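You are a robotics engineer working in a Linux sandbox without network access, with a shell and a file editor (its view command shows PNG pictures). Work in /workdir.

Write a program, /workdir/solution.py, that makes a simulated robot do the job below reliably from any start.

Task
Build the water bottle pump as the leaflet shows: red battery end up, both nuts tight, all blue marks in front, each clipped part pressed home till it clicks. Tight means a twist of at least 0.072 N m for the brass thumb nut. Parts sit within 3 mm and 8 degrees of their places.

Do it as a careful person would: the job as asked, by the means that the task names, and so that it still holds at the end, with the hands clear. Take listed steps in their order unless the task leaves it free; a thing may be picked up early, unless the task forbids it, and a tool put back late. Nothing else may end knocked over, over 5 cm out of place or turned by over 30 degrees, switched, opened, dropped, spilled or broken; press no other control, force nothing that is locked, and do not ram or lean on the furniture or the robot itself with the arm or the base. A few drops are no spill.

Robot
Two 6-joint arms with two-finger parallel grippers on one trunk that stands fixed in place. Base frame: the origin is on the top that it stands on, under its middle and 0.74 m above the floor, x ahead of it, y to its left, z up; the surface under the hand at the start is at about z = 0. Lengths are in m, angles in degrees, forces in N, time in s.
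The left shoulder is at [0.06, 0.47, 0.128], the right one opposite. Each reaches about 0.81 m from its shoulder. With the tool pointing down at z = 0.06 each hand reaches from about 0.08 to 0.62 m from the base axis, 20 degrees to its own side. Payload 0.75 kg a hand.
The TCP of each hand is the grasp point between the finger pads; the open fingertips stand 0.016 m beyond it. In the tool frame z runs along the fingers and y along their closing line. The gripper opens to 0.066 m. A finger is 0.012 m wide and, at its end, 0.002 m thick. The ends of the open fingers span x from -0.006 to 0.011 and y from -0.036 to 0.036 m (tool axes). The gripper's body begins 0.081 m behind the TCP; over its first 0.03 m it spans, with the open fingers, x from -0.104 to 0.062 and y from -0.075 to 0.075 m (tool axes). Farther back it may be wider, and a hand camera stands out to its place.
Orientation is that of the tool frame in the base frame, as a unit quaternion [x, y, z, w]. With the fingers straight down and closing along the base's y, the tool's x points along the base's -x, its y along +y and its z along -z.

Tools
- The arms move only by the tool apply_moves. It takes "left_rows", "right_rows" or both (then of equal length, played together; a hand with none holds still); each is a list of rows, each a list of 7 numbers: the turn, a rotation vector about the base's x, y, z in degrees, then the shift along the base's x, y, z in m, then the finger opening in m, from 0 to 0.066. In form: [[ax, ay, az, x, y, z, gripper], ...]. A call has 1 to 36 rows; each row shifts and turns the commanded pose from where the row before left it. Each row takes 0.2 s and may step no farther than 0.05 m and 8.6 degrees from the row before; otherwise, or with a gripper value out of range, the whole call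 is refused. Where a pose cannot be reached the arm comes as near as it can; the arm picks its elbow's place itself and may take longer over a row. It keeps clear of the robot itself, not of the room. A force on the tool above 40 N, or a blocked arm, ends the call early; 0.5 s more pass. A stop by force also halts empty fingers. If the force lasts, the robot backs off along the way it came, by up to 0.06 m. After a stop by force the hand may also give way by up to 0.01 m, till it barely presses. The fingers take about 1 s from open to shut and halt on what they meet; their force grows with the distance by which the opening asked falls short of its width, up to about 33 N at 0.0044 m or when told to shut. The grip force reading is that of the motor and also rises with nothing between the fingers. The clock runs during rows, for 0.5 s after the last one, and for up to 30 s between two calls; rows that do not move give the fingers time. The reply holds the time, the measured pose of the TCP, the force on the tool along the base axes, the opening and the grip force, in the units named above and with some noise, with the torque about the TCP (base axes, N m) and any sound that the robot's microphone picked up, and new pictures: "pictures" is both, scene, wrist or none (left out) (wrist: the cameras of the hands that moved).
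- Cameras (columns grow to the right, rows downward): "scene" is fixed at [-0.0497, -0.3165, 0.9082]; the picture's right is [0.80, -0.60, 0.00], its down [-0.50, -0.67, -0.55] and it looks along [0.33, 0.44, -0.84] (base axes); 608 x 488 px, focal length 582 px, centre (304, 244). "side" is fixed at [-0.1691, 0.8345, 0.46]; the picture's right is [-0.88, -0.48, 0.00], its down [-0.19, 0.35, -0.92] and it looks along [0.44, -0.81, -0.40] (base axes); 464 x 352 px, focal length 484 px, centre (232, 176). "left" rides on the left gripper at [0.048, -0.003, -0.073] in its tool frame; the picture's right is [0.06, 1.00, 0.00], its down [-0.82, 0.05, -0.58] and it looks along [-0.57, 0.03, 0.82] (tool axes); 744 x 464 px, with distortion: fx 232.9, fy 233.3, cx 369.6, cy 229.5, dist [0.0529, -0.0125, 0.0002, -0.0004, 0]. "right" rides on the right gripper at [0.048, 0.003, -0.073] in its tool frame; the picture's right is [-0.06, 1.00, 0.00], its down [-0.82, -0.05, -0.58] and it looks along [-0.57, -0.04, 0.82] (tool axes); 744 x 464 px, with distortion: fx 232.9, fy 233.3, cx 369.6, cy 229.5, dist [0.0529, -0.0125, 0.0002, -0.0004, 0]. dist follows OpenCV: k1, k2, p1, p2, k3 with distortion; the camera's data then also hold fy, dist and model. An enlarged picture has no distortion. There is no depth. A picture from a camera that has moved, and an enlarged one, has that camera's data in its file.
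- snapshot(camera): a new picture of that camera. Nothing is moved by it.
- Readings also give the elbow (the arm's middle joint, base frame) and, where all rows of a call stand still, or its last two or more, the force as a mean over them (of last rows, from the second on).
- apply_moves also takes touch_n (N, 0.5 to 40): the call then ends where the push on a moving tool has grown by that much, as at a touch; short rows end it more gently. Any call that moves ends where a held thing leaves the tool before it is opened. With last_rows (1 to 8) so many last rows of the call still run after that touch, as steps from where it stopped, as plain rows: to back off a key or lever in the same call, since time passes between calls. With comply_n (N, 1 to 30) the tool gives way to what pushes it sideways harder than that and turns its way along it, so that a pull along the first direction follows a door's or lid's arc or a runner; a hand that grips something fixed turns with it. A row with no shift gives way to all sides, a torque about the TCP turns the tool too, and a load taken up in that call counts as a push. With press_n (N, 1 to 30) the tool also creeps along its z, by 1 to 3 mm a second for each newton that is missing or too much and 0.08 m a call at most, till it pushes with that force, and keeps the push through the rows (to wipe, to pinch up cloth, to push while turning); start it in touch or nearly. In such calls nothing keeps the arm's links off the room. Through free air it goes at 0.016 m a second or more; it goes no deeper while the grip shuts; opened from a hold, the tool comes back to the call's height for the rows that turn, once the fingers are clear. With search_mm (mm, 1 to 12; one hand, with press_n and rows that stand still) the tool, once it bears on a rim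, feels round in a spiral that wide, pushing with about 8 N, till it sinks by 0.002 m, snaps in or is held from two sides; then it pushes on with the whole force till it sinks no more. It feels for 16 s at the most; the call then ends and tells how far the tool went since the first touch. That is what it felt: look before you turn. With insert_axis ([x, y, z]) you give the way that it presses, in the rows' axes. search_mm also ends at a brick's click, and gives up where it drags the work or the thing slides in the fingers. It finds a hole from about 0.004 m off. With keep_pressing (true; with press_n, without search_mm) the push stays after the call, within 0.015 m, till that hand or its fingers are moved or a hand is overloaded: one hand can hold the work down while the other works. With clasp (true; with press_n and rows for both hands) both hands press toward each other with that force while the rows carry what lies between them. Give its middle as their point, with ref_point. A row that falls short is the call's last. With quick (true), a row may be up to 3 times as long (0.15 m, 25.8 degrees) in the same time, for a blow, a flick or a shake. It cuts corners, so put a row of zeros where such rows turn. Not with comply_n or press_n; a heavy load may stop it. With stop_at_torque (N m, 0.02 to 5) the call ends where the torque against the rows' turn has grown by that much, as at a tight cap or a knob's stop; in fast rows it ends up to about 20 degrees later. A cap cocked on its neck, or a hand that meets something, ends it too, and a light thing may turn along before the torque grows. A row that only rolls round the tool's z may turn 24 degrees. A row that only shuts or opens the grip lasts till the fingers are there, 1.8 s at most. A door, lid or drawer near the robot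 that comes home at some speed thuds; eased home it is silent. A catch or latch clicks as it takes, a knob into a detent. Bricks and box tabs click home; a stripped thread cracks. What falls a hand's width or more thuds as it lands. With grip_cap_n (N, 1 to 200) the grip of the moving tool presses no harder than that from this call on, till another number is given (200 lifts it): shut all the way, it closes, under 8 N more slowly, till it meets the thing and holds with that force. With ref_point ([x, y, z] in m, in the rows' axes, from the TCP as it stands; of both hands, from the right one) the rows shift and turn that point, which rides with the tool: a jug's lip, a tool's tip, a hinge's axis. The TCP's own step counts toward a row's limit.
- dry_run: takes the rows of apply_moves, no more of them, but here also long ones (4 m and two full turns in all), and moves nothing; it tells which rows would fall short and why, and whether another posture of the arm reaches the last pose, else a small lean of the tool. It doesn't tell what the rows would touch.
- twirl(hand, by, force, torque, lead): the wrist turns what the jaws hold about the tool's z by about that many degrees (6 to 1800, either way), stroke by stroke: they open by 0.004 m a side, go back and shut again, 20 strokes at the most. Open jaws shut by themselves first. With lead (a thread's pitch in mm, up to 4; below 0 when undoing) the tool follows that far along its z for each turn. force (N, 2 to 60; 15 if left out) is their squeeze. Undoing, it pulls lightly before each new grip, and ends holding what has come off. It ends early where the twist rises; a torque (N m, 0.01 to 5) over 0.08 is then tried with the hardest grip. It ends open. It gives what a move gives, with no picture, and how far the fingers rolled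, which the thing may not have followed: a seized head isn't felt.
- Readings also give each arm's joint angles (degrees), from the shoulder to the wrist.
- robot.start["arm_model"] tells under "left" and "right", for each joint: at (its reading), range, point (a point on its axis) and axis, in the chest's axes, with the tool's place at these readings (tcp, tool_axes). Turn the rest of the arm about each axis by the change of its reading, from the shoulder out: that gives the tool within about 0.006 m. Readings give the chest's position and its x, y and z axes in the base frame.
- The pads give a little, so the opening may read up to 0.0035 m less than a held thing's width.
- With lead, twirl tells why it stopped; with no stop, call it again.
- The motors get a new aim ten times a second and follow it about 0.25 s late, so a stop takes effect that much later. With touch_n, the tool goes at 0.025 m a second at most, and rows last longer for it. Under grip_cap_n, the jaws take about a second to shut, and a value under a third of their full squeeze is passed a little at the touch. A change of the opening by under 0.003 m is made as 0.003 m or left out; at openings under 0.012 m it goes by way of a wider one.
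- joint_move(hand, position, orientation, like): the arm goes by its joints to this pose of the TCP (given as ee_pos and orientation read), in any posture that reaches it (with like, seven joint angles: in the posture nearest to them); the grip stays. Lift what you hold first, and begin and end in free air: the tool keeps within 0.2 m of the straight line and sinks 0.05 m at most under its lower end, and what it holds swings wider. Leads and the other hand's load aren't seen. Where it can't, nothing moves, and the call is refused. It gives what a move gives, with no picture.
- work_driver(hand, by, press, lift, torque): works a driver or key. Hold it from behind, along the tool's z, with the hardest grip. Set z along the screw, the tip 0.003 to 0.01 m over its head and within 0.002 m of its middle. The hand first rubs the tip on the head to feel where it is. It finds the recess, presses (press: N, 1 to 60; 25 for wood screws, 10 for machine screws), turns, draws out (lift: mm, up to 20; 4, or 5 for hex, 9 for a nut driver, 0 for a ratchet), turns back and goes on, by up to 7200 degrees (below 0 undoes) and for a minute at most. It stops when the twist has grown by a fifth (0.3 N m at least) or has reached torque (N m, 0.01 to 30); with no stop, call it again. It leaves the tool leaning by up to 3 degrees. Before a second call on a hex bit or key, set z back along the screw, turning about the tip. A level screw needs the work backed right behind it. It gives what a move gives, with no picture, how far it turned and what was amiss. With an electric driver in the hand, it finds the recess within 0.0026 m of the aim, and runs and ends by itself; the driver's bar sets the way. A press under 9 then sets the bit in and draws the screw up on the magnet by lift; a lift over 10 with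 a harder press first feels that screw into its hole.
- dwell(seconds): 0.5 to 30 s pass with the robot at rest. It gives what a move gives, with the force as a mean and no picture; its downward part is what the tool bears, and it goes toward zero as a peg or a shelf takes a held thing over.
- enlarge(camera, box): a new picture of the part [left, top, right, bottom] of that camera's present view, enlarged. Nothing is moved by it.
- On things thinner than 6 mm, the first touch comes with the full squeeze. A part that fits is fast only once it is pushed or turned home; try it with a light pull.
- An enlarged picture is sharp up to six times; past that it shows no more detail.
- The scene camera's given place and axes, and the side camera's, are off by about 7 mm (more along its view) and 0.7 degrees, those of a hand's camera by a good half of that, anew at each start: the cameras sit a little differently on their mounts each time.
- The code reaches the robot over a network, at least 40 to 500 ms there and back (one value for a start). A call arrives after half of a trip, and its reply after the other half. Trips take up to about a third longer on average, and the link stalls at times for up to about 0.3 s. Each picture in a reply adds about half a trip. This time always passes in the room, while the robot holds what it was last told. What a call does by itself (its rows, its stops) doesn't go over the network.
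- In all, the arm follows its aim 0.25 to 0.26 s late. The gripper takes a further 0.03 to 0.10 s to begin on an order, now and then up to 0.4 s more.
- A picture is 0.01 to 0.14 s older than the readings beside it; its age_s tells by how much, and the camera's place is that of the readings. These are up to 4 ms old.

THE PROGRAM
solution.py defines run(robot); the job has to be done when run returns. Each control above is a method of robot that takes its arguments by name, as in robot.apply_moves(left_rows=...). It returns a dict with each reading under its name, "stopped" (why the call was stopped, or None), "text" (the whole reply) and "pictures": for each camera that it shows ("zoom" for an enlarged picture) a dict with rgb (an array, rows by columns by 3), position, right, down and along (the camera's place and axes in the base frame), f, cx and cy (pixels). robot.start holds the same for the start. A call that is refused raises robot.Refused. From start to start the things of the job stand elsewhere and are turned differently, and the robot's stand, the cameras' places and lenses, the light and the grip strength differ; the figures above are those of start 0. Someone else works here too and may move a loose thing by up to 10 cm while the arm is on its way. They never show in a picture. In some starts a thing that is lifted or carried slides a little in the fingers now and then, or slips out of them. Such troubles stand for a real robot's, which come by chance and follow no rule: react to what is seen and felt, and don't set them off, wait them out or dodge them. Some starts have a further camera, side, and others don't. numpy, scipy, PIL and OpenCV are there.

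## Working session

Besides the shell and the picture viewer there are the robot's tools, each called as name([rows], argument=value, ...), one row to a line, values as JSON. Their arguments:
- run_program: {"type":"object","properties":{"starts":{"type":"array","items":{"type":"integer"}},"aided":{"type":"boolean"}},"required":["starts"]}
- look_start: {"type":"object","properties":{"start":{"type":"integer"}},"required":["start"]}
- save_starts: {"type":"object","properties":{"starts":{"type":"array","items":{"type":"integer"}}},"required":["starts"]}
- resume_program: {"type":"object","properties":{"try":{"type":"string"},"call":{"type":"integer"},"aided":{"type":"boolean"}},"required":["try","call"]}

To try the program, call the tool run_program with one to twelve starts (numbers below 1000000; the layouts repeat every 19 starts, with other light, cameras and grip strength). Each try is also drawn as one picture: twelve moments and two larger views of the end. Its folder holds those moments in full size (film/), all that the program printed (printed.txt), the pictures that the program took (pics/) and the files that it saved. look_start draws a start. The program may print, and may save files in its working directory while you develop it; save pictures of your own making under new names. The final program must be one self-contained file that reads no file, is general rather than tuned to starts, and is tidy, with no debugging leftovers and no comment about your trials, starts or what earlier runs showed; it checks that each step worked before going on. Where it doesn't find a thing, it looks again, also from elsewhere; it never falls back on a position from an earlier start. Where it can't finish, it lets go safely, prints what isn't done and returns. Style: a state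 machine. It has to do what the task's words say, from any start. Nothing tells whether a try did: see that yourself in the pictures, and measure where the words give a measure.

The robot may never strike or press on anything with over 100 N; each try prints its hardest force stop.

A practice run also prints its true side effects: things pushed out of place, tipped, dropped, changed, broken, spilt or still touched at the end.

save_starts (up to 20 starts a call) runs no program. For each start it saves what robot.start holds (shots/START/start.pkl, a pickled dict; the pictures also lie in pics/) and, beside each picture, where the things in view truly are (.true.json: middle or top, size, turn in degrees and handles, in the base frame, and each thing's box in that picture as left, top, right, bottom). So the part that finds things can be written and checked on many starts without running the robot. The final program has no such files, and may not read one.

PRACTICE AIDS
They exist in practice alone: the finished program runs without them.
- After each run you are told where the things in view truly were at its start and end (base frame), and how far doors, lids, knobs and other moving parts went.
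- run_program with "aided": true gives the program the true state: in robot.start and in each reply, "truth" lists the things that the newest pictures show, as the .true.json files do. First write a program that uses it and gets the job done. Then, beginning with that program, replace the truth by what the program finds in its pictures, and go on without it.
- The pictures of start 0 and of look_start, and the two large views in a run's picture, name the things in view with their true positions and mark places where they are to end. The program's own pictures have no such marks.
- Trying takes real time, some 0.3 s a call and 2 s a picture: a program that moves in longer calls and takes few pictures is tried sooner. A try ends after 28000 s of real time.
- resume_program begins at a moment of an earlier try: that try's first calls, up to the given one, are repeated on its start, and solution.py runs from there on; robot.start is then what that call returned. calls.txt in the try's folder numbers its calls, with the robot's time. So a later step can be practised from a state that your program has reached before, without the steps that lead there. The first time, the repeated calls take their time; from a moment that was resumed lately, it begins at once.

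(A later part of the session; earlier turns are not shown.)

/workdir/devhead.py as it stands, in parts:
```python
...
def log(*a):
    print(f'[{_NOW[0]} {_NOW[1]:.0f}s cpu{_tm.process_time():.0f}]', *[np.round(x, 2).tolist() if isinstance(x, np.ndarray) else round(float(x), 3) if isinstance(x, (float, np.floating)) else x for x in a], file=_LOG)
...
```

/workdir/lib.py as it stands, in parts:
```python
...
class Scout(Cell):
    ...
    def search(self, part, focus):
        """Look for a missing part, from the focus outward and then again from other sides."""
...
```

```bash
cd /workdir && cat src/j_fit.py && cat src/f_cell.py
```

```text
# ---------------------------------------------------------------------------
# Fitting: putting a part into its seat, clipping it in or screwing it down
# ---------------------------------------------------------------------------

PROBES = [np.zeros(3)] * 2 + [rot(EZ * 2.4 * k) @ EX * (1 + 0.1 * k) * MM for k in range(7)]
THREAD, PITCH, TIGHT = 4.2 * MM, 0.7 * MM, 0.072
STROKE, WEIGHING = 336 * DEG, 4.5 * MM
FREE_STROKES = int(THREAD / PITCH * 2 * np.pi / STROKE)
SPOUT_YAWS = [way * 5 * k ** 1.3 for k in range(9) for way in (1, -1)][1:]
GRIP_PUSHES, FIRM_PUSHES = (6, 11, 16), (8, 14, 20, 25, 30, 34)


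class Fitter(Handler):
    def seat(self, part):
        return self.base.T @ part.seat

    def pump_views(self, arm, body, steep=False):
        """Views of the pump together with a body on or over it."""
        low, high = apply(self.base.T, BASE.low[2] * EZ), apply(body.T, [*body.shape.middle[:2], body.shape.high[2]])
        return self.close_ups(arm, body, (low + high) / 2, np.hypot(norm(high - low) / 2, 0.05), steep)

    def measure_pump(self, views, part, screens):
        """Find where the base has got to in its nest, by itself and the parts that are clipped to it; tell whether it is there."""
        fitted = [other for other in self.parts if other.fitted]
        firm = [self.base, *(other for other in fitted if other.kind.pushes and other.name != "spout")]
        level = self.base.T @ shift(z=part.seat[2, 3] + (self.frame - self.base.T)[2, 3])
        fit = fit_bodies(views, firm, level, spread_of([0.1, 0.1, 1], [1, 1, 0.15]), 3 * MM,
                         [body for body in screens if body not in firm])
        trace("pump", fit.score, fit.count, twist_between(level, fit.T) / UNITS, twist_between(self.frame, self.base.T) / UNITS)
        if fit.score < 0.25:
            return False
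        self.base.T = pose(rot(EZ * rotvec(fit.T)[2]), fit.T[:3, 3]) @ shift(z=-part.seat[2, 3])
        for other in fitted:
            other.T = self.seat(other)
        keep(views, "pump", part.name, self.base.T)
        return True

    def gauge(self, arm):
        """Measure the pump and the part that an arm holds over it, with the help of the other hand's camera."""
        views = self.pump_views(self.other(arm), arm.load)
        self.measure_hold(arm, views)
        return self.measure_pump(views, arm.part, [arm.load, *self.screens(self.other(arm), [])])

    def line_up(self, arm, seat, height):
        """Bring the held part exactly over a pose, a little above the height where it would first touch."""
        goal, point = seat @ inv(arm.hold), arm.hold[:3, 3]
        if arm.joints(np.array([goal, shift(z=(height + 9) * MM) @ goal]))[1].min() < 0:
            raise Trouble(f"the {arm.part.name} is held so that its seat is out of reach")
        for _ in range(4):
            arm.approach(goal, -EZ, height + np.array([9, 6, 3]), point)
            if norm((arm.load.T - seat)[:2, 3]) < 0.8 * MM:
                break

    def insert(self, touch):
        """Put the held part into its seat; where it catches, lift it and try again a little aside."""
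        arm, part = touch.arm, touch.arm.part
        entry, spin = part.kind.entry, inv(self.seat(part)) @ touch.T
        bottom = 3 * MM + THREAD * (part.name == "nut") * 0.85
        self.close_in(arm, touch.tool, -EZ, (entry + 18) * MM, (entry + 12) * MM)
        if not self.gauge(arm):
            raise Trouble("the pump is not where it should be")
        height, pump_hangs_on = entry * MM, False
        for attempt, probe in enumerate(PROBES):
            if attempt in (2, 6) and height < (entry - 4) * MM:
                self.measure_hold(arm)
            elif attempt in (2, 6):
                arm.slide(0.012 * EZ, free=False)
                pump_hangs_on = not self.gauge(arm)
            seat = shift(*probe) @ self.seat(part) @ spin
            self.line_up(arm, seat, min(height / MM, entry))
            arm.heard = ""
            height = self.sink(arm, arm.hold[:3, 3], seat[:3, 3])
            trace("sunk", part.name, attempt, height / MM)
            fingers_land = (height < (entry - 1.5) * MM
                            and (attempt > 1 or self.obstacles([part]).hand_gap(arm.T, arm.width) < 0.3 * MM))
            if height < bottom + 1.5 * MM * fingers_land or arm.clicked or pump_hangs_on:
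                return
        self.back_off(arm, EZ, (entry + 15) * MM - height)
        raise Trouble(f"the {part.name} does not go into its seat")

    def press(self, arm, T, forces):
        """Push harder and harder till a clip is heard."""
        for force in forces:
            if not arm.clicked:
                arm.bear_down(T, force)
                trace("  press", force, (apply(arm.T, FINGERTIP) - apply(T, FINGERTIP)) / MM, arm.force, arm.heard)
        arm.relax()

    def reach_for(self, part, choices, margin, height):
        """Bring the better placed hand to a height over a seated part, as in one of some grasps; tell arm and pose."""
        spins = SPINS if part.kind.round else SPINS[:1]
        tools = np.array([self.seat(part) @ spin @ grasp.T for spin in spins for grasp in choices])
        obstacles, opening = self.obstacles([part]), choices[0].width + 2 * margin
        crowding = [np.exp(-obstacles.hand_gap(T, opening, 3 * MM) / MM) for T in tools]
        costs = {arm: posture_costs(arm, tools) + 5 * tilts(tools) ** 2 + crowding for arm in self.arms}
        arm = min(self.arms, key=lambda arm: costs[arm].min())
        tool, arm.opening, arm.heard = tools[costs[arm].argmin()], opening, ""
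        self.close_in(arm, tool, -EZ, 0.028, 0.02)
        arm.approach(tool, -EZ, np.linspace(14, height / MM, 3))
        return arm, tool

    def push_home(self, part):
        """Press a part into its clip with the fingertips; tell whether it clicked."""
        arm, tool = self.reach_for(part, part.kind.pushes, 0, 5 * MM)
        self.sink(arm, FINGERTIP, apply(tool, FINGERTIP))
        self.press(arm, tool, FIRM_PUSHES)
        self.back_off(arm, EZ, 0.02)
        return arm.clicked

    def square_up(self, part):
        """Take hold of the spout, which swivels in its seat till it is clipped in, and turn its arm the right way."""
        askew = twist_between(self.seat(part), part.T)[2]
        choices = [replace(grasp, T=turn(EZ, askew / DEG) @ grasp.T) for grasp in part.kind.pushes]
        arm, _ = self.reach_for(part, choices, 7 * MM, 0)
        arm.grip(0)
        arm.roll_to(arm.aim[5] + askew, rows=4)
        arm.part, arm.grasp, arm.hold = part, choices[0], inv(arm.T) @ self.seat(part)

    def wind_back(self, arm, place):
        """Roll the open fingers back round a nut, and once more if they are not centred on its place by then."""
        for attempt in range(6):
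            if attempt:
                arm.queue([np.r_[arm.aim[:5], 0]])
            arm.roll_to(-STROKE / 2)
            miss = place - apply(arm.T, FINGERTIP * EZ)
            trace("  centre", -miss / MM, tilts(arm.T) * 45, arm.force)
            if norm(miss[:2]) > 8 * MM:
                break
            arm.nudge(miss * [0.6, 0.6, 0.45])
            if norm(miss * [1, 1, 0.6]) < (1.7 + 0.15 * attempt) * MM:
                return
        raise Trouble("the fingers do not get round the nut")

    def screw_down(self, part):
        """Run a nut down its thread in whole strokes of the wrist, and then tighten it; tell whether it is tight."""
        arm, tool = self.reach_for(part, part.kind.grasps[:1], 4.5 * MM, 5 * MM)
        opening, place = arm.opening, apply(tool, FINGERTIP * EZ) + 2.5 * MM * EZ
        drags, tight, gripped = [], False, True
        while gripped and not tight and len(drags) < 3 * FREE_STROKES:
            self.wind_back(arm, place)
            drags.append(-arm.torque[2])
            arm.grip(0)
            arm.nudge(-WEIGHING * EZ)
            part.strokes += 1
            if part.strokes <= FREE_STROKES:
                arm.roll_to(STROKE / 2, stop_at_torque=4 * TIGHT)
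            else:
                tight = self.tighten(arm, np.median(drags))
            gripped = arm.width > 9 * MM
            trace("  stroke", arm.q[5] / DEG, (apply(arm.T, FINGERTIP * EZ) - place) / MM, arm.force, arm.torque, arm.width / MM, arm.heard)
            arm.nudge(WEIGHING * EZ)
            arm.grip(opening)
        self.back_off(arm, EZ, 0.025)
        return tight and gripped

    def tighten(self, arm, drag):
        """Roll on step by step till the twist beyond the wrist's own drag is surely over what is asked, for all its noise."""
        excess = 0
        while excess < 2 * TIGHT and arm.aim[5] < STROKE / 2:
            arm.roll_to(min(arm.aim[5] + 14 * DEG, STROKE / 2))
            excess = max(0, excess + arm.torque[2] - drag - 1.3 * TIGHT)
            trace("  tighten", arm.q[5] / DEG, arm.torque[2], drag, arm.width / MM)
        return excess >= 2 * TIGHT

    def examine(self, part):
        """Look how a part sits in the pump; tell whether it is in its seat, but for what fastening it will make up."""
        arm, body = self.arms[1], Body(part.shape, self.seat(part))
        views, screens = self.pump_views(arm, body, steep=part.name == "spout"), self.screens(arm, [part])
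        if not self.measure_pump(views, part, [body, *screens]):
            raise Trouble("the pump is not where it should be")
        start = shift(z=THREAD * (part.name == "nut")) @ self.seat(part)
        fits = {yaw: fit_part(views, part.shape, start @ turn(EZ, yaw), spread_of(3, [1.5, 1.5, 3]), 5 * MM, screens, guesses=4)
                for yaw in (SPOUT_YAWS if part.name == "spout" else (0,))}
        fit = fits[max(fits, key=lambda yaw: fits[yaw].score * fits[yaw].count ** 0.7 * (300 - abs(yaw)))]
        offset = twist_between(self.seat(part), fit.T)
        trace("RESULT", part.name, fit.score, offset / UNITS)
        keep(views, "result", part.name, fit.T)
        if fit.score < 0.2:
            return False
        part.T = fit.T
        return norm(offset[3:5]) < 3 * MM and offset[5] < (8 if part.name == "nut" or part.kind.pushes else 2.5) * MM


# ---------------------------------------------------------------------------
# The work cell: what is in the way, and how the hands get about and look
# ---------------------------------------------------------------------------

FLOORS = [lofted((-9, -900, 900, -900, 900), (-300, -900, 900, -900, 900)),
          lofted((0, -155, 115, -310, 310), (-99, -155, 115, -310, 310))]
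# The leaflet and the bins beside the board, with room to spare and, for a part in a corner, with less of it.
CLUTTER = [lofted((-9, 168, 400, -340, 160), (270, 316, 400, -340, 160)),
           lofted((-9, 122, 400, 187, 600), (80, 122, 400, 187, 600)),
           lofted((-9, -170, 400, 362, 600), (48, -170, 400, 362, 600))]
CLOSE_CLUTTER = [zone + 4 * MM * (EX + EY) for zone in CLUTTER]
UNSEEN = lofted((-9, -400, 400, -600, 600), (150, -400, 400, -600, 600))
TRUNK = [lofted((0, -60, 60, -60, 60), (900, -160, 60, -160, 160)),
         *(lofted((0, -100, 135, y - 85, y + 85), (100, -100, 120, y - 70, y + 70)) for y in (-470, 470))]
FOREARM_RADIUS = 0.05
GAZE = unit(np.array([0, -0.5, 1]))


def attitudes(*tilts):
    """Tool poses that lean from straight down by each tilt, every way and with every roll."""
    return np.array([turn(EZ, way) @ turn(EX, tilt) @ turn(EZ, roll - way) @ pose(DOWN)
                     for tilt in tilts for way in range(0, 360 if tilt else 1, 30) for roll in range(0, 360, 20)])


STEEP, SHALLOW = attitudes(0, 15, 30, 45), attitudes(40, 55, 70)


class Obstacles:
    CELL = 0.016

    def __init__(self, points, zones):
        cells, self.cell_of = np.unique(np.round(points / self.CELL), axis=0, return_inverse=True)
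        self.points, self.cells, self.zones = points, cells * self.CELL, zones

    def gap_to(self, thing, points, T, enough):
        """How far a thing at the pose T, with its own points, is from the obstacles; `enough` at the most."""
        R, p = T[:3, :3], T[:3, 3]
        gap = min(enough, self.zones.distance(apply(T, points)).min())
        if gap > -3 * MM:
            near = thing.distance((self.cells - p) @ R) < gap + 0.87 * self.CELL
            if near.any():
                gap = min(gap, thing.distance((self.points[near[self.cell_of.ravel()]] - p) @ R).min())
        return gap

    def hand_gap(self, T, opening, enough=0.02):
        hand = hand_hulls(round(opening / MM))
        return self.gap_to(hand, hand.points, T, enough)

    def body_gap(self, body, enough=0.02):
        return self.gap_to(body.shape, body.shape.hull[::3], body.T, enough)

    def forearm_gap(self, arm, q):
        forearm = arm.forearm(q)
        return min(self.zones.distance(forearm).min(), norm(self.cells - forearm[:, None]).min()) - FOREARM_RADIUS

    def arm_gap(self, arm, q, enough=0.02):
        """The same for an arm at the readings q, with what it holds."""
        T = arm.calibration.tool(q)
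        gap = self.hand_gap(T, max(arm.opening, arm.width), min(self.forearm_gap(arm, q), enough))
        return self.body_gap(Body(arm.part.shape, T @ arm.hold), gap) if arm.part else gap


class Cell:
    """The arms, the board with the pump's base (its pose is `frame`) and the parts.

    `doubted` are the places at which a close look did not show the present part."""

    def __init__(self, robot):
        self.robot = robot
        self.arms = [Arm(robot, "left"), Arm(robot, "right")]
        self.parts = [Part(KINDS[name].shape, None, name, shift(0, y * MM, z * MM)) for name, y, z in STEPS]
        self.fixtures, self.frame, self.zones, self.doubted = [], None, None, []

    def lay_out(self, frame):
        self.frame = frame
        self.fixtures = [Body(shape, frame) for shape in (BOARD, BASE, *HOLDERS)]
        self.fence([*CLUTTER, UNSEEN])

    def fence(self, zones):
        """Keep the hands out of some zones of the board's frame, and off the table, the board and the trunk."""
        self.zones = Hulls(*(apply(self.frame, zone) for zone in (*FLOORS, *zones)), *TRUNK)

    @property
    def base(self):
        return self.fixtures[1]

    def other(self, arm):
        return self.arms[arm is self.arms[0]]

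    def bodies(self, without=()):
        """The fixtures and those parts whose places are known and that no hand holds."""
        held = [arm.part for arm in self.arms]
        return self.fixtures + [part for part in self.parts if part.T is not None and part not in (*held, *without)]

    def obstacles(self, without=(), arm=None):
        """What the hands have to keep off; for a given arm that includes the other one."""
        points = [apply(body.T, body.shape.hull) for body in self.bodies(without)[1:]]
        if arm:
            other = self.other(arm)
            points.append(apply(other.T, other.hand.shape.points))
            points += [ball(point, FOREARM_RADIUS) for point in other.forearm(other.q)]
            if other.part and other.part not in without:
                points.append(apply(other.T @ other.hold, other.part.shape.hull))
        return Obstacles(np.vstack(points), self.zones)

    def route(self, arm, q, obstacles, flare):
        """Joint readings that lead clear of everything to q, by as low a way as there is, or None.

        The room that is kept grows away from both ends, by `flare` for each radian."""
        def leg_is_clear(a, b):
            length = np.abs(b - a) @ [0.6, 0.6, 0.45, 0.25, 0.25, 0.12]
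            for t in sorted(spaced(length, 0.02), key=lambda t: abs(t - 0.5)):
                here = a + t * (b - a)
                needed = min(0.018, *(gap - 1.5 * MM + flare * np.abs(here - end).max() for end, gap in ends))
                if obstacles.arm_gap(arm, here, needed) < needed:
                    return False
            return True

        def raised(end):
            T, above = arm.calibration.tool(end), [(0.0, end)]
            inward = unit((arm.chain.shoulder - T[:3, 3]) * [1, 1, 0])
            for height, pull in itertools.product((0.03, 0.06, 0.1, 0.15, 0.22), (0, 0.6, -0.4)):
                over, room = arm.joints(shift(*(height * (EZ + pull * inward))) @ T)
                if room > 2 * DEG:
                    above.append((height * (1 + abs(pull)), over))
            waist_out = np.eye(6)[0] * np.sign(arm.chain.shoulder[1]) * 12 * DEG
            above += [(cost + 0.12, over + waist_out) for cost, over in above[:5:4]]
            return above

        ends = [(end, obstacles.arm_gap(arm, end, 0.3 * flare + 3 * MM)) for end in (arm.q, q)]
        pairs = sorted(itertools.product(raised(arm.q), raised(q)), key=lambda pair: pair[0][0] + pair[1][0])
        checked, ends_only, by_home = {}, [], [self.home(arm)]
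        for between, ((_, a), (_, b)) in itertools.product((ends_only, by_home), pairs):
            for leg in ((arm.q, a), (b, q), *itertools.pairwise([a, *between, b])):
                key = tuple(map(id, leg))
                if key not in checked:
                    checked[key] = leg_is_clear(*leg)
                if not checked[key]:
                    break
            else:
                return [a, *between, b, q]
        return None

    def travel(self, arm, goals, must=True):
        """Take the arm to the first of some joint readings that it can get to; tell whether it got to one."""
        obstacles = self.obstacles(arm=arm)
        for flare, q in itertools.product((0.03, 0.012), itertools.islice(goals, 6)):
            if path := self.route(arm, q, obstacles, flare):
                arm.follow(path)
                return True
        if must:
            raise Trouble(f"the {arm.name} arm has no clear way")
        return False

    def home(self, arm):
        return arm.joints(pose(DOWN, (0.29, arm.chain.shoulder[1], 0.25)))[0]

    def park(self, arm):
        if not arm.part and np.abs(arm.q - self.home(arm)).max() > 8 * DEG:
            self.travel(arm, [self.home(arm)])

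    def viewpoints(self, arm, target, distance, leans):
        """Tool poses and joint readings at which the hand's camera sees the target past the fingers."""
        poses = leans.copy()
        poses[:, :3, 3] = target - leans[:, :3, :3] @ apply(arm.calibration.mount, distance * GAZE)
        q, room = arm.joints(poses)
        return poses[room > 4 * DEG], q[room > 4 * DEG]

    def calibrate(self, arm, count=12):
        """Learn the arm's errors from views of the base, each chosen to tell as much as possible."""
        calibration, known = arm.calibration, self.frame @ shift(z=0.045)
        target, tried, misses = apply(self.frame, 0.06 * EZ), [], 0
        floor, greys = apply(self.frame, level_grid((-0.14, 0.1), (-0.16, 0.16), 0.01)), []
        obstacles = self.obstacles(arm=arm)
        for attempt in range(2 * count):
            unsure = len(calibration.sightings) < 3
            choices = np.vstack([self.viewpoints(arm, target, distance, STEEP[(attempt + k) % 5::5])[1]
                                 for k, distance in enumerate((0.32, 0.36) if unsure else (0.23, 0.28, 0.35))])
            merits = [np.linalg.slogdet(calibration.doubt(q, known[:3, 3]))[1] - 0.8 * np.abs(q - arm.q).max()
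                      - sum(5 * (np.abs(q - old).max() < 0.5) for old in tried) for q in choices]
            self.travel(arm, (q for q in choices[np.argsort(merits)[::-1]] if obstacles.arm_gap(arm, q) > 0.015))
            tried.append(arm.q)
            doubt = calibration.doubt(arm.q, known[:3, 3]) + spread_of(0.7 + 0.5 * misses, 2 + 6 * misses)
            reach, seen = 1.8 * np.sqrt(np.trace(doubt[3:, 3:])), known
            for reach in [reach, 0.012] if reach > 0.015 else [reach]:
                frame = seen @ inv(known) @ self.frame
                view = arm.view(ball(apply(frame, 0.06 * EZ), 0.068 + reach))
                fit = fit_bodies([view], [Body(body.shape, frame) for body in self.fixtures], seen, doubt, reach,
                                 tries=8 if reach > 0.01 else 2, guesses=40 if reach > 0.01 else 4)
                seen, doubt = fit.T, spread_of(2, 8)
            trace("calibrate", arm.name, reach / MM, fit.score, twist_between(known, fit.T) / UNITS)
            misses = min(misses + 1, 4) if fit.score < 0.5 else 0
            if not misses:
                calibration.add(arm.q, inv(view.T) @ fit.T, known, fit.spread)
                greys.extend(view.colours(floor[view.shows(floor)]))
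                if len(calibration.sightings) >= count and norm(fit.T[:3, 3] - known[:3, 3]) < 2 * MM:
                    arm.grey = np.median(greys, axis=0)
                    return
        raise Trouble(f"the {arm.name} arm could not be calibrated")
```

```bash
cd /workdir && cat src/e_arm.py && cat devhead.py && cat mk.sh go.sh lg.sh ed.py && ls exp && cat exp/all.py
```

```text
# ---------------------------------------------------------------------------
# Arms: calibration of joints and camera, and moves that allow for sag and friction
# ---------------------------------------------------------------------------

WIDE_OPEN = 0.066
ROW_UNITS = np.repeat([DEG, 1], 3)
FINGER = lofted((15.7, -2.8, 7.8, 0, 2), (0, -10.5, 11.5, 0.3, 8), (-20, -20, 18.5, 2.4, 16.5), (-48, -31, 28, 5, 26.5),
                (-78, -22, 19, 6, 26.5))
PALM = [lofted((-72, -37, 25, -80, 80), (-105, -37, 25, -80, 80)),
        lofted((-63, 38, 66, -15, 15), (-100, 20, 66, -15, 15), (-135, 0, 25, -15, 15)),
        lofted((-88, -112, -30, -28, 28), (-145, -122, -30, -28, 28)),
        lofted((-100, -42, 42, -42, 42), (-250, -42, 42, -42, 42))]


def fingers(opening):
    return [(FINGER + EY * opening / 2) * [1, side, 1] for side in (1, -1)]


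@lru_cache(maxsize=None)
def hand_hulls(opening_mm):
    return Hulls(*fingers(opening_mm * MM), *PALM)


class Trouble(Exception):
    """A step did not work out."""


def carry_twist(lever):
    """The matrix that restates a twist about a point `lever` farther on."""
    matrix = np.eye(6)
    matrix[3:, :3] = np.cross(np.eye(3), lever).T
    return matrix


def paced(length, speed):
    """Marks along a way, one for each row, that close up toward its end."""
    left, step = [0.0], min(3 * MM, 0.2 * speed)
    while left[-1] + 1.7 * step < length or left[-1] + 0.2 * speed < length:
        left.append(left[-1] + step)
        step = min(2.5 * step, 0.2 * speed)
    return length - np.array(left[::-1])


class Calibration:
    """The errors of an arm's joint zeros, of its stand and of its camera's mount."""

    DOUBT = np.r_[np.array([1, 0.6, 0.6, 3, 3, 3, 0.4, 0.4, 1.5]) * DEG, np.array([15, 15, 5]) * MM,
                  np.full(3, 0.5 * DEG), np.full(3, 5 * MM)]
    FLOOR = spread_of(0.06, 0.15)

    def __init__(self, chain, mount):
        self.chain, self.drawn_mount, self.sightings = chain, mount, []
        self.spread = np.diag(self.DOUBT ** 2)
        self.adopt(np.zeros(18))

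    def adopt(self, errors):
        shoulder = shift(*self.chain.shoulder)
        self.errors, self.zeros = errors, errors[:6]
        self.stand = nudged(shoulder, errors[6:12]) @ inv(shoulder)
        self.mount = nudged(self.drawn_mount, errors[12:])

    def tool(self, q):
        return self.stand @ self.chain.forward(q + self.zeros)

    def influence(self, q, point):
        """How the errors move a frame at `point` that rides with the camera."""
        T = self.tool(q)
        return np.hstack([carry_twist(point - T[:3, 3]) @ self.chain.jacobian(q + self.zeros),
                          carry_twist(point - self.chain.shoulder),
                          carry_twist(point - apply(T, self.mount[:3, 3])) @ np.kron(np.eye(2), T[:3, :3])])

    def doubt(self, q, point):
        J = self.influence(q, point)
        return J @ self.spread @ J.T + self.FLOOR

    def add(self, q, seen, known, spread):
        """Learn from a thing whose pose is `known` and that the camera has `seen` in its own frame."""
        self.sightings.append((q, seen, known, inv(spread + self.FLOOR)))
        for trust in (1e6, 1e6, 100, 20, 20):
            H = np.diag(self.DOUBT ** -2)
            g = -H @ self.errors
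            for q, seen, known, weight in self.sightings:
                miss = twist_between(self.tool(q) @ self.mount @ seen, known)
                weight = weight / (1 + miss @ weight @ miss / trust)
                J = self.influence(q, known[:3, 3])
                H, g = H + J.T @ weight @ J, g + J.T @ weight @ miss
            self.adopt(self.errors + np.linalg.solve(H, g))
        self.spread = inv(H)


class Arm:
    SAG = np.array([0, 2.4, 2.3, 5, 2, 0]) * DEG
    FRICTION = np.array([0.31, 0.1, 0.1, 0.2, 0.17, 0.25]) * DEG
    LOAD_FRICTION = np.array([0, 1.3, 1.4, 0, 0, 0]) * DEG
    STIFFNESS = np.array([150, 320, 300, 25, 75, 20])

    def __init__(self, robot, name):
        start = robot.start
        self.robot, self.name = robot, name
        self.chain = Chain(start["arm_model"][name], np.array(start["chest position"]))
        self.lens, self.grey, self.heard = start["pictures"][name], 0.0, ""
        self.note(start)
        self.calibration = Calibration(self.chain, inv(self.chain.forward(self.q)) @ camera_pose(self.lens))
        self.aim, self.goal, self.astray, self.opening, self.rows = self.q, self.q, True, WIDE_OPEN, []
        self.remainder, self.trim, self.lessons, self.snags = np.zeros(6), np.zeros(6), 0, []
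        self.part, self.hold, self.grasp = None, None, None

    def note(self, reply):
        R = Rotation.from_quat(reply[self.name + "_orientation"]).as_matrix()
        self.q = self.chain.inverse(pose(R, reply[self.name + "_ee_pos"]))
        self.width, self.force, self.torque = (np.array(reply[f"{self.name}_{key}"])[()]
                                               for key in ("grip_width", "contact_force", "ft_torque"))
        self.reply = reply
        self.heard += reply.get("heard", "")

    @property
    def T(self):
        return self.calibration.tool(self.q)

    @property
    def camera(self):
        return self.T @ self.calibration.mount

    @property
    def hand(self):
        return Body(hand_hulls(round(self.width / MM)), self.T)

    @property
    def clicked(self):
        return "snap" in self.heard or "click" in self.heard

    @property
    def load(self):
        return Body(self.part.shape, self.T @ self.hold)

    def forearm(self, q):
        """Points along the forearm's axis."""
        points = apply(self.calibration.stand, self.chain.links(q + self.calibration.zeros)[1])
        return np.linspace(points[2], points[3], 8)

    def joints(self, T):
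        """The readings at which the tool has the pose (or poses) T, and the room that the joints have there."""
        q = self.chain.inverse(inv(self.calibration.stand) @ T)
        read = q - self.calibration.zeros
        return read, np.minimum(self.chain.room(read), q[..., 2] - self.chain.crook - 6 * DEG)

    def play(self, q):
        """The middle and the half width of the band in which the joints may rest beside their aims."""
        T, points, axes = self.chain.links(q)
        levers = (np.cross(EZ, apply(T, -0.1 * EZ) - points) * axes).sum(1)
        return self.SAG * levers + self.trim, self.FRICTION + self.LOAD_FRICTION * np.abs(levers)

    def aim_for(self, q, ways=0):
        sag, friction = self.play(q)
        return q - sag + ways * friction

    def rows_to(self, start, aim):
        step = twist_between(self.chain.forward(start), self.chain.forward(aim))
        only_rolls = (start == aim)[:5].all()
        if norm(step[:3]) > (23 if only_rolls else 8.5) * DEG or norm(step[3:]) > 0.049:
            return self.rows_to(start, (start + aim) / 2) + self.rows_to((start + aim) / 2, aim)
        # The robot rounds each row; what that takes off is carried over to the next.
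        steps = self.remainder + step / ROW_UNITS
        row = np.r_[steps[:3].round(2), steps[3:].round(4)]
        self.remainder = steps - row
        return [[*row.tolist(), float(self.opening)]]

    def queue(self, aims):
        """Add a row for each of some joint aims to those that are to be played."""
        for aim in aims:
            self.rows += self.rows_to(self.aim, aim)
            self.aim = aim

    def send(self, aims, **options):
        self.queue(aims)
        rows, self.rows = self.rows, []
        for first in range(0, len(rows), 36):
            self.note(self.robot.apply_moves(**{self.name + "_rows": rows[first:first + 36]}, **options))
            if self.reply["stopped"] or "out of reach" in self.reply["text"]:
                self.aim, self.astray = self.aim_for(self.q), True
                raise Trouble(self.reply["stopped"] or f"the {self.name} arm has fallen short")

    def take_aim(self):
        """Make the commanded pose known by commanding the present one; only in free air."""
        aim = self.aim_for(self.q)
        T = self.chain.forward(aim)
        self.note(self.robot.joint_move(hand=self.name, position=T[:3, 3].tolist(), like=self.chain.to_reading(aim),
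                                        orientation=Rotation.from_matrix(T[:3, :3]).as_quat().tolist()))
        self.aim, self.astray = aim, False

    def follow(self, path, speed=0.22):
        """Go through joint readings, slowing down toward the last."""
        self.trim, self.lessons, self.goal = np.zeros(6), 0, path[-1]
        if self.astray:
            self.take_aim()
        path = np.array([self.q, *path])
        legs = np.diff(path, axis=0)
        twists = np.array([self.chain.jacobian(q + leg / 2) @ leg for q, leg in zip(path, legs)])
        marks = np.r_[0, np.cumsum(np.maximum(norm(twists[:, 3:]), 0.32 * norm(twists[:, :3])) + 1e-9)]
        aims = []
        for mark in paced(marks[-1], speed):
            i = min(np.searchsorted(marks, mark), len(legs)) - 1
            q = path[i] + legs[i] * (mark - marks[i]) / (marks[i + 1] - marks[i])
            aims.append(self.aim_for(q, np.sign(legs[i])))
        self.send(aims + aims[-1:])

    def slide(self, move, speed=0.08, first=np.zeros(6), point=FINGERTIP, free=True):
        """Move a point of the tool by the twist `first` at once and then by `move` in a straight line."""
        T, q, aims = nudged(self.chain.forward(self.aim), first * [1, 1, 1, 0, 0, 0]), self.q, []
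        aim, start = self.chain.inverse(T), apply(self.T, point) + first[3:]
        for mark in [*paced(norm(move), speed), norm(move)]:
            (sag, friction), tool = self.play(q), self.calibration.tool(q)
            J = (carry_twist(tool[:3, :3] @ point) @ self.chain.jacobian(q + self.calibration.zeros))[3:]
            steer = inv(self.chain.jacobian(aim))[:, 3:]
            wanted, across = start + mark * unit(move) - apply(tool, point), unit(J[:, 0])
            lead = np.zeros(3)
            if abs(wanted @ across) < 0.25 * MM:
                wanted -= across * (wanted @ across)
                lead = across * (q - sag - aim)[0] / (steer[0] @ across)
            for _ in range(200):
                miss = wanted - J @ (np.clip(q, aim + steer @ lead + sag - friction, aim + steer @ lead + sag + friction) - q)
                if norm(miss) < 0.15 * MM:
                    break
                lead += 0.5 * miss
                if norm(lead) > 0.1:
                    raise Trouble(f"the {self.name} arm is at the end of its reach")
            T = shift(*lead) @ T
            aim = self.chain.inverse(T)
            q = np.clip(q, aim + sag - friction, aim + sag + friction)
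            aims.append(aim)
        self.send(aims)
        if free:
            self.lessons += 1
            self.trim += (self.q - q) / min(self.lessons + 0.3, 3)

    def approach(self, goal, way, stops, point=FINGERTIP):
        """Bring the tool toward a pose along a line, correcting one of its points at each distance (mm) in `stops`."""
        for left in np.array(stops) * MM:
            miss = apply(goal, point) - left * way - apply(self.T, point)
            askew = twist_between(self.T, goal)[:3]
            askew *= self.lessons == 1 and norm(askew) > 0.7 * DEG
            self.slide(way * (miss @ way), first=np.r_[askew, miss - way * (miss @ way)], point=point)
            trace("  approach", left / MM, (apply(self.T, point) - apply(goal, point) + left * way) / MM, twist_between(goal, self.T)[:3] / DEG, self.force)
            miss = apply(goal, point) - left * way - apply(self.T, point)
            if self.lessons > 1 and norm(miss - way * min(miss @ way, 0)) > 7 * MM:
                raise Trouble(f"the {self.name} hand has met something")

    def bear_down(self, T, force):
        """Push the fingertips down with a force, at the height that they have, over their place in the pose T."""
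        T = shift(z=(apply(self.T, FINGERTIP) - apply(T, FINGERTIP))[2]) @ T
        q = self.joints(T)[0]
        give = -force * (carry_twist(T[:3, :3] @ FINGERTIP) @ self.chain.jacobian(q + self.calibration.zeros))[5] / self.STIFFNESS
        self.send(list(np.linspace(self.aim, self.aim_for(q, np.tanh(give / self.play(q)[1])) + give, 4)[1:]))

    def nudge(self, move):
        """Begin the next move by drawing the fingertips a little aside; it takes the shaking of a roll to get them there."""
        J = (carry_twist(self.T[:3, :3] @ FINGERTIP) @ self.chain.jacobian(self.q + self.calibration.zeros))[3:]
        give = (J / self.STIFFNESS * [0, 1, 1, 1, 1, 0]).T
        self.queue([self.aim + give @ np.linalg.solve(J @ give, move)])

    def relax(self):
        """Begin the next move by no longer pushing on anything."""
        self.queue([self.aim_for(self.q)])

    def roll_to(self, roll, rows=1, **options):
        self.send([np.r_[self.aim[:5], step] for step in np.linspace(self.aim[5], roll, rows + 1)[1:]], **options)

    def grip(self, opening, wait=True):
        self.opening = opening
        (self.send if wait else self.queue)([self.aim])

    def wait(self, seconds):
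        self.note(self.robot.dwell(seconds=seconds))

    def view(self, points):
        """An enlarged picture of the hand's camera that just holds the points, with the fingers masked."""
        lens, local = self.lens, apply(inv(self.camera), points)
        rays = local[:, :2] / np.maximum(local[:, 2:], 0.01)
        square = np.minimum((rays ** 2).sum(1, keepdims=True), 4)
        pixels = rays * (1 + lens["dist"][0] * square + lens["dist"][1] * square ** 2) * lens["f"] + [lens["cx"], lens["cy"]]
        full = np.array(lens["rgb"].shape[1::-1])
        size = np.clip(np.ptp(pixels, axis=0), full[1] / 6, full)
        corner = np.clip((pixels.min(0) + pixels.max(0) - size) / 2, 0, full - size)
        for _ in range(4):
            before = self.T[:3, 3]
            picture = self.robot.enlarge(camera=self.name, box=np.r_[corner, corner + size].tolist())["pictures"]["zoom"]
            self.q = self.chain.inverse(camera_pose(picture) @ inv(self.calibration.drawn_mount))
            if norm(self.T[:3, 3] - before) < 0.8 * MM:
                break
        masks = [np.vstack([ball(corner, 0.6 * MM) for corner in apply(self.T, finger)]) for finger in fingers(self.width)]
        return View(picture, self.camera, masks, self.grey)

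# ---- development only ----
import pickle as _pk, time as _tm, sys as _sys
cv2.setNumThreads(1)
_LOG = open('log.txt', 'w', buffering=1)
_NOW = [0, 0]
UNITS = np.array([DEG] * 3 + [MM] * 3)
def log(*a):
    print(f'[{_NOW[0]} {_NOW[1]:.0f}s cpu{_tm.process_time():.0f}]', *[np.round(x, 2).tolist() if isinstance(x, np.ndarray) else round(float(x), 3) if isinstance(x, (float, np.floating)) else x for x in a], file=_LOG)
trace = log
class Rec:
    def __init__(s, robot):
        s._r = robot; s.start = robot.start; s.Refused = robot.Refused
        s._f = open('rec.pkl', 'wb'); s.n = 0; s.spent = {}; s.truth = {}
        s._put('start', {}, robot.start)
    def _put(s, name, kw, r):
        s.last = r
        if "left_ee_pos" in r: s.full = r
        r = dict(r)
        _NOW[:] = s.n, r.get('time_s', _NOW[1])
        r['pictures'] = {c: dict(p, rgb=None) for c, p in r.get('pictures', {}).items()}
        _pk.dump((name, kw, r), s._f); s._f.flush()
    def __getattr__(s, name):
        f = getattr(s._r, name)
        def call(**kw):
            t = _tm.time()
            r = f(**kw)
            s.n += 1
            c = s.spent.setdefault(name, [0, 0]); c[0] += 1; c[1] = round(c[1] + _tm.time() - t, 2)
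            s._put(name, kw, r)
            if r.get('stopped') or 'heard' in r or name not in ('apply_moves', 'enlarge') or len(kw) > 1 and name == 'apply_moves':
                log('   >', name, {k: v for k, v in kw.items() if 'rows' not in k and k not in ('position', 'like', 'orientation')}, r.get('stopped'), [l for l in r['text'].splitlines() if not l.startswith(('left_', 'right_', 'chest', 'time_s'))])
            return r
        return call
_VIEWS = open('views.pkl', 'wb')
def keep(views, *tag):
    _pk.dump(dict(tag=tag, call=_NOW[0], views=[dict(T=v.T, f=v.f, centre=v.centre, grey=v.grey, png=cv2.imencode('.png', v.rgb)[1], clear=cv2.imencode('.png', (v.clear * 255).astype(np.uint8))[1], tag=tag) for v in views]), _VIEWS); _VIEWS.flush()
_SKIP = ("force", "torque", 'robot', 'arms', 'parts', 'fixtures', 'zones', 'chain', 'calibration', 'part', 'reply', 'q', 'width', 'shape')
def checkpoint(c, name):
    own = lambda o: {k: v for k, v in vars(o).items() if k not in _SKIP and type(v).__module__ in ('builtins', 'numpy') and not callable(v)}
    _pk.dump(dict(reply={k: v for k, v in c.robot.full.items() if k not in ("pictures", "truth")}, cell=own(c), base=c.base.T if c.fixtures else None, parts=[own(p) for p in c.parts], arms=[(dict(own(a), grasp=a.grasp and vars(a.grasp)), own(a.calibration), vars(a.chain), a.part and c.parts.index(a.part)) for a in c.arms]), open(f'ck_{_NOW[0]}.pkl', 'wb'))
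    return ''
def restore(cls, robot, path):
    d = _pk.load(open(path, 'rb'))
    s0 = _pk.load(open('/workdir/shots/1/start.pkl', 'rb'))
    robot.start = {**s0, **robot.start, 'arm_model': s0['arm_model'], 'pictures': s0['pictures']}
    robot.n = _NOW[0] = int(path.split('_')[-1][:-4])
    c = cls(robot); vars(c).update(d['cell']); c.lay_out(c.frame); c.fence(CLUTTER)
    if d.get('base') is not None: c.base.T = d['base']
    for p, v in zip(c.parts, d['parts']): vars(p).update(v, seat=p.seat)
    for a, (v, w, ch, i) in zip(c.arms, d['arms']):
        vars(a).update(v); vars(a.calibration).update(w); vars(a.chain).update(ch); a.grasp = a.grasp and Grasp(**a.grasp); a.note(robot.start); a.part = None if i is None else c.parts[i]
    return c
def guarded(f):
    def g(robot):
        import traceback
        try: f(robot)
        except Exception as e:
            log(traceback.format_exc()); print('EXC', repr(e)[:150])
    return g
def describe(t):
    if t is None: return 'held'
    z = t.tool[:3, 2]; x = t.tool[:3, 0]
    return f"{t.arm.name[0]}({t.tool[0,3]*100:.0f},{t.tool[1,3]*100:.0f} t{angle(z,-EZ)/DEG:.0f}@{np.arctan2(z[1],z[0])/DEG:.0f} x@{np.arctan2(x[1],x[0])/DEG:.0f} p{angle(t.grasp.T[:3,2],-EZ)/DEG:.0f} c{t.grasp.cost} o{(t.opening-t.grasp.width)*500:.1f})"
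#!/bin/bash
# mk.sh exp/x.py : library + dev helpers + experiment
cd /workdir; cat src/*.py devhead.py "$@" > solution.py; python3 -m py_compile solution.py; cat src/*.py > lib.py
#!/bin/bash
# go.sh RUN CALL 'python statement' [exp files]
cd /workdir; d=$(python3 -c "from dev import rundir;print(rundir('$1'))")
cat > exp/go.py <<EOF
@guarded
def run(robot):
    c=restore(${CLS:-Job},Rec(robot),'$d/ck_$2.pkl')
    $3
EOF
shift 3; ./mk.sh "$@" exp/go.py; echo $d; date
#!/bin/bash
# lg.sh RUN [grep -E pattern] [from call] [to call]
cd /workdir; d=$(ls -d runs/$(printf %03d ${1%%:*})_start$( [[ $1 == *:* ]] && echo ${1##*:} || echo '*'))
for x in $d; do echo "== $x"; awk -v a=${3:-0} -v b=${4:-99999} '{n=substr($1,2)+0; if ($1 !~ /^\[/ || (n>=a && n<=b)) print}' $x/log.txt | grep -E "${2:-.}" | sed -E 's/^\[([0-9]+) [0-9]+s cpu[0-9]+\]/\1/; s/, / /g' | cut -c1-${W:-170}; done
def sub(f,a,b,n=1):
    import glob
    f=glob.glob(f'/workdir/src/{f}*')[0];s=open(f).read();assert s.count(a)>=1,(f,a);open(f,'w').write(s.replace(a,b) if n==0 else s.replace(a,b,n))
def between(f,a,z,b):
    import glob
    f=glob.glob(f'/workdir/src/{f}*')[0];s=open(f).read();i=s.index(a);j=s.index(z,i) if z else len(s);open(f,'w').write(s[:i]+b+s[j:])
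all.py
calib.py
go.py
grip.py
ins.py
jm.py
quant.py
rolltest.py
s2.py
settle.py
sp.py
survey.py
sysid.py
@guarded
def run(robot):
    job = Job(Rec(robot))
    job.work(job.getting_ready)
```

```bash
cd /workdir && python3 - <<'EOF'
import glob,re,collections,numpy as np
d=collections.defaultdict(list)
for f in sorted(glob.glob('runs/0[34][70]_start*/log.txt')):
    for l in open(f):
        m=re.search(r'RESULT (\w+) ([\d.]+) (\[.*\])',l)
        if m: d[m[1]].append((float(m[2]),eval(m[3]),f.split('/')[1]))
for k,v in d.items():
    s=np.array([x[0] for x in v]); o=np.array([x[1] for x in v])
    print(k,len(v),np.percentile(s,[0,10,50,90]).round(2),'lat',np.percentile(np.hypot(o[:,3],o[:,4]),[50,90,100]).round(1),'z',np.percentile(o[:,5],[0,10,50,90,100]).round(1))
    print('   ',[(x[0],x[2]) for x in sorted(v)[:3]])
EOF
./lg.sh 40:58 "STATE|RESULT|TROUBLE|sunk" 280 420; ./lg.sh 40:74 "STATE|RESULT|TROUBLE|sunk|plan|shove|inspect|hold" 480 560
```

```text
valve 24 [0.59 0.67 0.78 0.82] lat [0.9 1.1 1.6] z [-0.8 -0.7 -0.4  0.5  1. ]
    [(0.586, '037_start82'), (0.628, '040_start58'), (0.664, '040_start70')]
battery 24 [0.64 0.68 0.78 0.83] lat [0.4 0.7 0.9] z [-0.5 -0.1  0.3  0.6  0.7]
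    [(0.639, '040_start85'), (0.647, '037_start52'), (0.677, '040_start64')]
head 24 [0.38 0.56 0.64 0.69] lat [0.4 0.7 0.9] z [-0.6 -0.4  0.6  1.2  2.3]
    [(0.383, '040_start58'), (0.531, '040_start64'), (0.547, '037_start68')]
motor 24 [0.39 0.46 0.58 0.65] lat [0.3 0.7 1.6] z [-0.8 -0.6 -0.2  1.   1.4]
    [(0.386, '040_start57'), (0.43, '040_start64'), (0.45, '037_start55')]
spacer 47 [0.49 0.54 0.67 0.81] lat [0.6 0.9 4.5] z [-1.4 -0.4  0.   0.5  1.9]
    [(0.487, '040_start62'), (0.495, '037_start53'), (0.51, '040_start85')]
circuit 23 [0.43 0.47 0.55 0.6 ] lat [0.8 1.4 1.6] z [-0.6 -0.3  0.1  0.3  0.4]
    [(0.428, '040_start57'), (0.443, '040_start85'), (0.459, '037_start53')]
nut 45 [0.   0.41 0.53 0.62] lat [0.6 1.2 7.3] z [2.9 3.7 4.1 4.6 6. ]
    [(0.0, '040_start74'), (0.0, '040_start74'), (0.379, '040_start62')]
shell 21 [0.57 0.63 0.7  0.72] lat [0.5 1.  1. ] z [-0.3  0.4  0.8  1.   1. ]
    [(0.568, '037_start55'), (0.627, '037_start75'), (0.634, '040_start59')]
lid 21 [0.52 0.55 0.59 0.64] lat [0.5 0.8 0.9] z [-0.2 -0.1  0.9  1.2  1.3]
    [(0.517, '037_start51'), (0.538, '037_start75'), (0.545, '040_start70')]
spout 20 [0.57 0.59 0.68 0.72] lat [0.4 0.5 1.2] z [-1.4 -1.1 -0.9 -0.6 -0.6]
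    [(0.568, '040_start85'), (0.587, '040_start57'), (0.588, '040_start72')]
ring 20 [0.51 0.56 0.65 0.76] lat [0.9 1.3 1.8] z [-0.6 -0.3  0.1  0.6  0.8]
    [(0.512, '040_start70'), (0.55, '040_start57'), (0.56, '037_start82')]
key 22 [0.17 0.45 0.61 0.71] lat [0.4 1.7 3.9] z [-5.6 -0.3  0.2  1.3  1.5]
    [(0.166, '040_start64'), (0.215, '040_start64'), (0.444, '040_start64')]
== runs/040_start58
282 STATE checking motor 
287 RESULT motor 0.503 [-0.16 0.03 2.43 0.04 0.01 0.0]
287 STATE going_on motor 
287 STATE locating spacer 
292 STATE taking spacer 
302 STATE carrying spacer 
323 sunk spacer 0 0.208
323 STATE releasing spacer 
325 STATE checking spacer 
330 RESULT spacer 0.521 [1.83 1.12 -0.0 2.64 -3.65 1.9]
330 STATE locating spacer 
356 TROUBLE the spacer was not where it was expected
356 STATE recovering spacer 
358 STATE locating spacer 
362 STATE taking spacer 
362 TROUBLE there is no way to bring the spacer to its seat
362 STATE recovering spacer 
364 STATE locating spacer 
368 STATE taking spacer 
372 TROUBLE the spacer has been moved
372 STATE recovering spacer 
375 STATE locating spacer 
379 STATE taking spacer 
382 TROUBLE the spacer has been moved
382 STATE recovering spacer 
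384 STATE locating spacer 
388 STATE taking spacer 
388 TROUBLE there is no way to bring the spacer to its seat
388 STATE recovering spacer 
390 STATE locating spacer 
394 STATE taking spacer 
394 TROUBLE there is no way to bring the spacer to its seat
394 STATE recovering spacer 
396 STATE locating spacer 
400 STATE taking spacer 
400 TROUBLE there is no way to bring the spacer to its seat
400 STATE recovering spacer 
402 STATE giving_up spacer 
402 STATE finishing spacer 
== runs/040_start74
481 sunk circuit 0 0.094
481 STATE releasing circuit 
483 STATE checking circuit 
488 RESULT circuit 0.612 [0.07 0.01 -0.39 0.04 0.25 -0.18]
488 STATE going_on circuit 
488 STATE locating nut 
492 inspect nut 0.769 [0.76 0.78 0.77] [0.61 -0.54 0.1] [0.0 0.0 1.0]
492 STATE taking nut 
492 plan nut 0.502 l(24,-6 t0@77 x@76 p0 c0.0 o7.0) l(35,7 t0@0 x@-179 p0 c0.0 o3.0)
503 hold nut [1.0 0.96 0.88] 0.687 72 [0.11 0.45 -0.01 0.46 0.07 -0.33] 12.8
503 STATE carrying nut 
503 plan nut 0.151 held l(35,7 t1@-81 x@91 p1 c0 o3.0)
504 TROUBLE stopped in row 6 (left hand): the held thing left the tool; the commanded pose is now the measured one
504 STATE recovering nut 
506 STATE checking nut 
512 RESULT nut 0.0 [-0.51 0.28 0.0 7.18 -1.14 5.96]
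512 STATE locating nut 
520 inspect nut 0.814 [0.7 0.81 0.8] [0.07 -0.47 -3.22] [-1.0 0.0 -0.0]
520 STATE taking nut 
520 shove nut 0.771 [-16.41 -37.57 0.0] -134.324 l(26,3 t15@-90 x@39 p76 c0 o7.0)
526 TROUBLE the left hand has met something
526 STATE recovering nut 
529 STATE locating nut 
534 inspect nut 0.115 [0.03 0.11 0.0] [-1.33 12.26 -2.34] [-1.0 0.01 -0.03]
535 TROUBLE the right arm has fallen short
535 STATE recovering nut 
537 STATE checking nut 
542 RESULT nut 0.0 [0.44 -0.18 0.0 -1.95 -4.44 5.87]
542 STATE locating nut 
549 inspect nut 0.8 [0.7 0.82 0.79] [0.16 -0.54 -3.0] [-1.0 -0.0 -0.0]
549 STATE taking nut 
549 shove nut 0.787 [-15.86 -37.81 0.0] -134.324 r(26,3 t15@-90 x@39 p76 c0 o7.0)
559 STATE locating nut 
```

```bash
cd /workdir && ./lg.sh 40:64 "STATE|RESULT|TROUBLE|sunk|press|heard" 880 1100 | tail -50; cat src/c_parts.py | sed -n 1,47p
```

```text
== runs/040_start64
890 sunk ring 2 8.776
896 sunk ring 3 8.235
905 sunk ring 4 0.236
905 STATE releasing ring 
907 STATE checking ring 
912 RESULT ring 0.579 [0.0 -0.13 -0.01 -0.34 -1.15 0.04]
912 STATE going_on ring 
912 STATE locating key 
916 STATE taking key 
934 STATE carrying key 
951 sunk key 0 2.51
951 STATE releasing key 
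952   press 6 [-0.97 0.49 -0.14] [-0.2 -0.4 8.9] 
953   press 11 [-1.31 0.27 -0.28] [0.7 -0.2 13.9] 
954   press 16 [-1.76 0.44 -0.27] [1.8 -1.3 17.5] 
955    > apply_moves {} None ["left joints allow a turn about the tool's z of: [50.0 -290.0]" 'heard: thud']
956 STATE checking key 
961 RESULT key 0.215 [-0.24 1.21 -0.01 -2.87 0.76 -5.59]
961 STATE clipping key 
971   press 8 [-0.17 -0.89 -8.58] [0.4 -1.3 8.7] 
972   press 14 [-0.34 -0.84 -8.69] [-0.6 -0.2 14.3] 
973   press 20 [-0.31 -0.77 -8.89] [-1.0 2.8 20.1] 
974   press 25 [-0.21 -0.97 -8.89] [1.6 -3.0 26.0] 
975   press 30 [-0.28 -0.65 -8.98] [-2.3 1.8 25.8] 
976   press 34 [-0.22 -0.87 -9.09] [1.7 -3.7 32.8] 
977 STATE checking key 
982 RESULT key 0.166 [-1.9 4.4 0.0 -3.7 -1.17 -2.04]
982 STATE locating key 
989 TROUBLE the key was not where it was expected
989 STATE recovering key 
991 STATE locating key 
995 STATE taking key 
1005 STATE carrying key 
1020    > apply_moves {} None ["left joints allow a turn about the tool's z of: [180.0 -160.0]" 'heard: snap']
1020 sunk key 0 0.555
1020 STATE releasing key 
1022 STATE checking key 
1028 RESULT key 0.444 [3.11 -0.77 0.02 -1.03 1.18 0.95]
1028 STATE going_on key 
1028 STATE finishing None 


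# ---------------------------------------------------------------------------
# The kit's parts, in mm, each upright as it sits in the pump with its front toward -x
# ---------------------------------------------------------------------------

OVAL = (0, 18)
BASE = Shape(
    filled([(28.55, 23.45), (28.55, 33.95), (25.4, 33.95), (25.4, 37.25), (23.3, 39.95)], "pale", half=OVAL, step=2),
    Solid([(8.05, 39.95), (12.4, 39.95), (12.4, 45.8), (9.35, 45.95), (8.05, 43.65)], "pale", at=(0, 11, 0)),
    Solid([(9.4, 39.95), (12.1, 39.95), (12.1, 53.85), (10.7, 53.95), (9.4, 51.65)], "dark", at=(0, -15.5, 0)),
    *(filled([(1.98, 39.95), (1.98, 116.5)], "steel", at=(0, y, 0), rims=False) for y in (-34, 34)))
VALVE = Shape(filled([(7.52, 0.15), (7.52, 11.2), (4, 14.8)], "red"))
BATTERY = Shape(filled([(8.91, 0.4), (8.91, 53.5), (8.91, 62.9)], "blue blue red red red"),
                filled([(3.93, 62.9), (3.93, 64.5)], "steel"))
HEAD = Shape(Solid([(CORE, 9), (8.2, 9), (8.2, 0), (13, 0), (13, 8.95), (13, 12.05), (13, 21.6), (12.6, 22.1),
                    (5.6, 22.1), (4.4, 19.5), (4.4, 15), (CORE, 15)], "dark" + " cream" * 3 + " dark" + " cream" * 7))
MOTOR = Shape(filled([(2.7, 0), (3.75, 1), (3.75, 5.4)], "brass"),
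              filled([(12, 5.4), (12, 34.35), (12, 38.8)], "steel steel dark dark dark"))
SPACER = Shape(tube(2.58, 5.97, 0, 66.9, "white"))
NUT = Shape(Solid([(2.4, 0), (7.2, 0), (7.3, 9.5), (6.9, 10), (2.4, 10)], "brass"))
RING = Shape(Solid([(9.7, 0), (16, 0), (16, 7.5), (15.6, 8), (9.7, 8)], "sky"))
KEY = Shape(filled([(2.9, 0), (2.9, 5.5)], "steel"), filled([(11.75, 5.5), (11.75, 13.2), (11.2, 14)], "steel"))
SHELL = Shape(tube(26, 28.5, 0, 94.4, "gloss gloss gloss dark", half=OVAL, step=2))
SHELL_MARK = np.array([(-28.7, y, z) for y in range(-5, 6, 2) for z in (3, 5.5, 8)]) * MM
SHELL_TURNS = shift(*SHELL.middle) @ np.array([np.eye(4), *(turn(axis, 180) for axis in np.eye(3))]) @ shift(*-SHELL.middle)
LID = Shape(
    filled([(25.4, 0), (25.4, 5.9), (28.5, 5.9), (28.5, 15.4), (26.05, 18)], "dark", half=OVAL, step=2),
    Solid([(3.3, 18), (8.87, 18), (8.87, 26.3), (4.5, 26.4), (3.3, 24.8)], "white", at=(0, -16, 0)),
    Solid([(4.4, 18), (8.03, 18), (8.03, 26), (5.6, 26), (4.4, 23.8)], "steel", at=(0, 26, 0)))
SPOUT_LINE = [(0, 0, 23.9), (0, 0, 35.3), (0, 2.5, 40.1), (0, 7.1, 42.65), (0, 56.3, 48.5), (0, 60.8, 47.6),
              (0, 64.5, 44.2), (0, 70.4, 29.45)]
SPOUT_ARM = unit(np.subtract(SPOUT_LINE[4], SPOUT_LINE[3]))
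SPOUT = Shape(filled([(2.75, 0.1), (3.82, 1.2), (3.82, 7)], "steel"), filled([(7.33, 7), (7.33, 23.9)], "dark", step=0.6),
              *(bar(a, b, 3.47, "steel") for a, b in zip(SPOUT_LINE, SPOUT_LINE[1:])))
CIRCUIT = Shape(
    block((21.9, 79.9, 1.6), (0, 0, 0), "green"), *(block((9.1, 40.1, 1.6), (x, 0, 0), "green") for x in (-15.5, 15.5)),
    block((13.8, 13.8, 8.6), (0, 0, 1.6), "dark"), block((8.2, 14.1, 0.3), (-16, 0, 6.2), "blue"),
    filled([(3.05, 10.2), (3.05, 11.7)], "red"), *(tube(3, 3.01, 0, 1.6, "green", at=(0, y, 0)) for y in (-34, 34)))
BOARD_TOP = 9 * MM
BOARD = Shape(block((269.7, 619.7, 8.7), (-20, 0, -9), "board", step=6))
HOLDERS = [Shape(solid) for solid in (
    tube(9.55, 13, 0.4, 11, "dark", at=(-35, 100, 0)), tube(4.55, 13.05, 0.4, 7, "dark", at=(-105, 225, 0)),
    tube(3.7, 10.5, 0.4, 8, "dark", at=(-105, -245, 0)), tube(4.3, 9.4, 0.2, 8.8, "dark", at=(50, -283, 0)),
    block((15.8, 6, 43.6), (50, -246, 0), "dark", step=2), tube(35, 35.95, 0, 13, "dark", step=2),
    *(block((31.6, 7.1, 11.8), (50, y, 0), "dark", step=2) for y in (141.8, 188.2)),
    *(block((8.9, 33.5, 28.5), (x, 0, 0), "dark", step=2) for x in (-33.4, 33.4)))]
```

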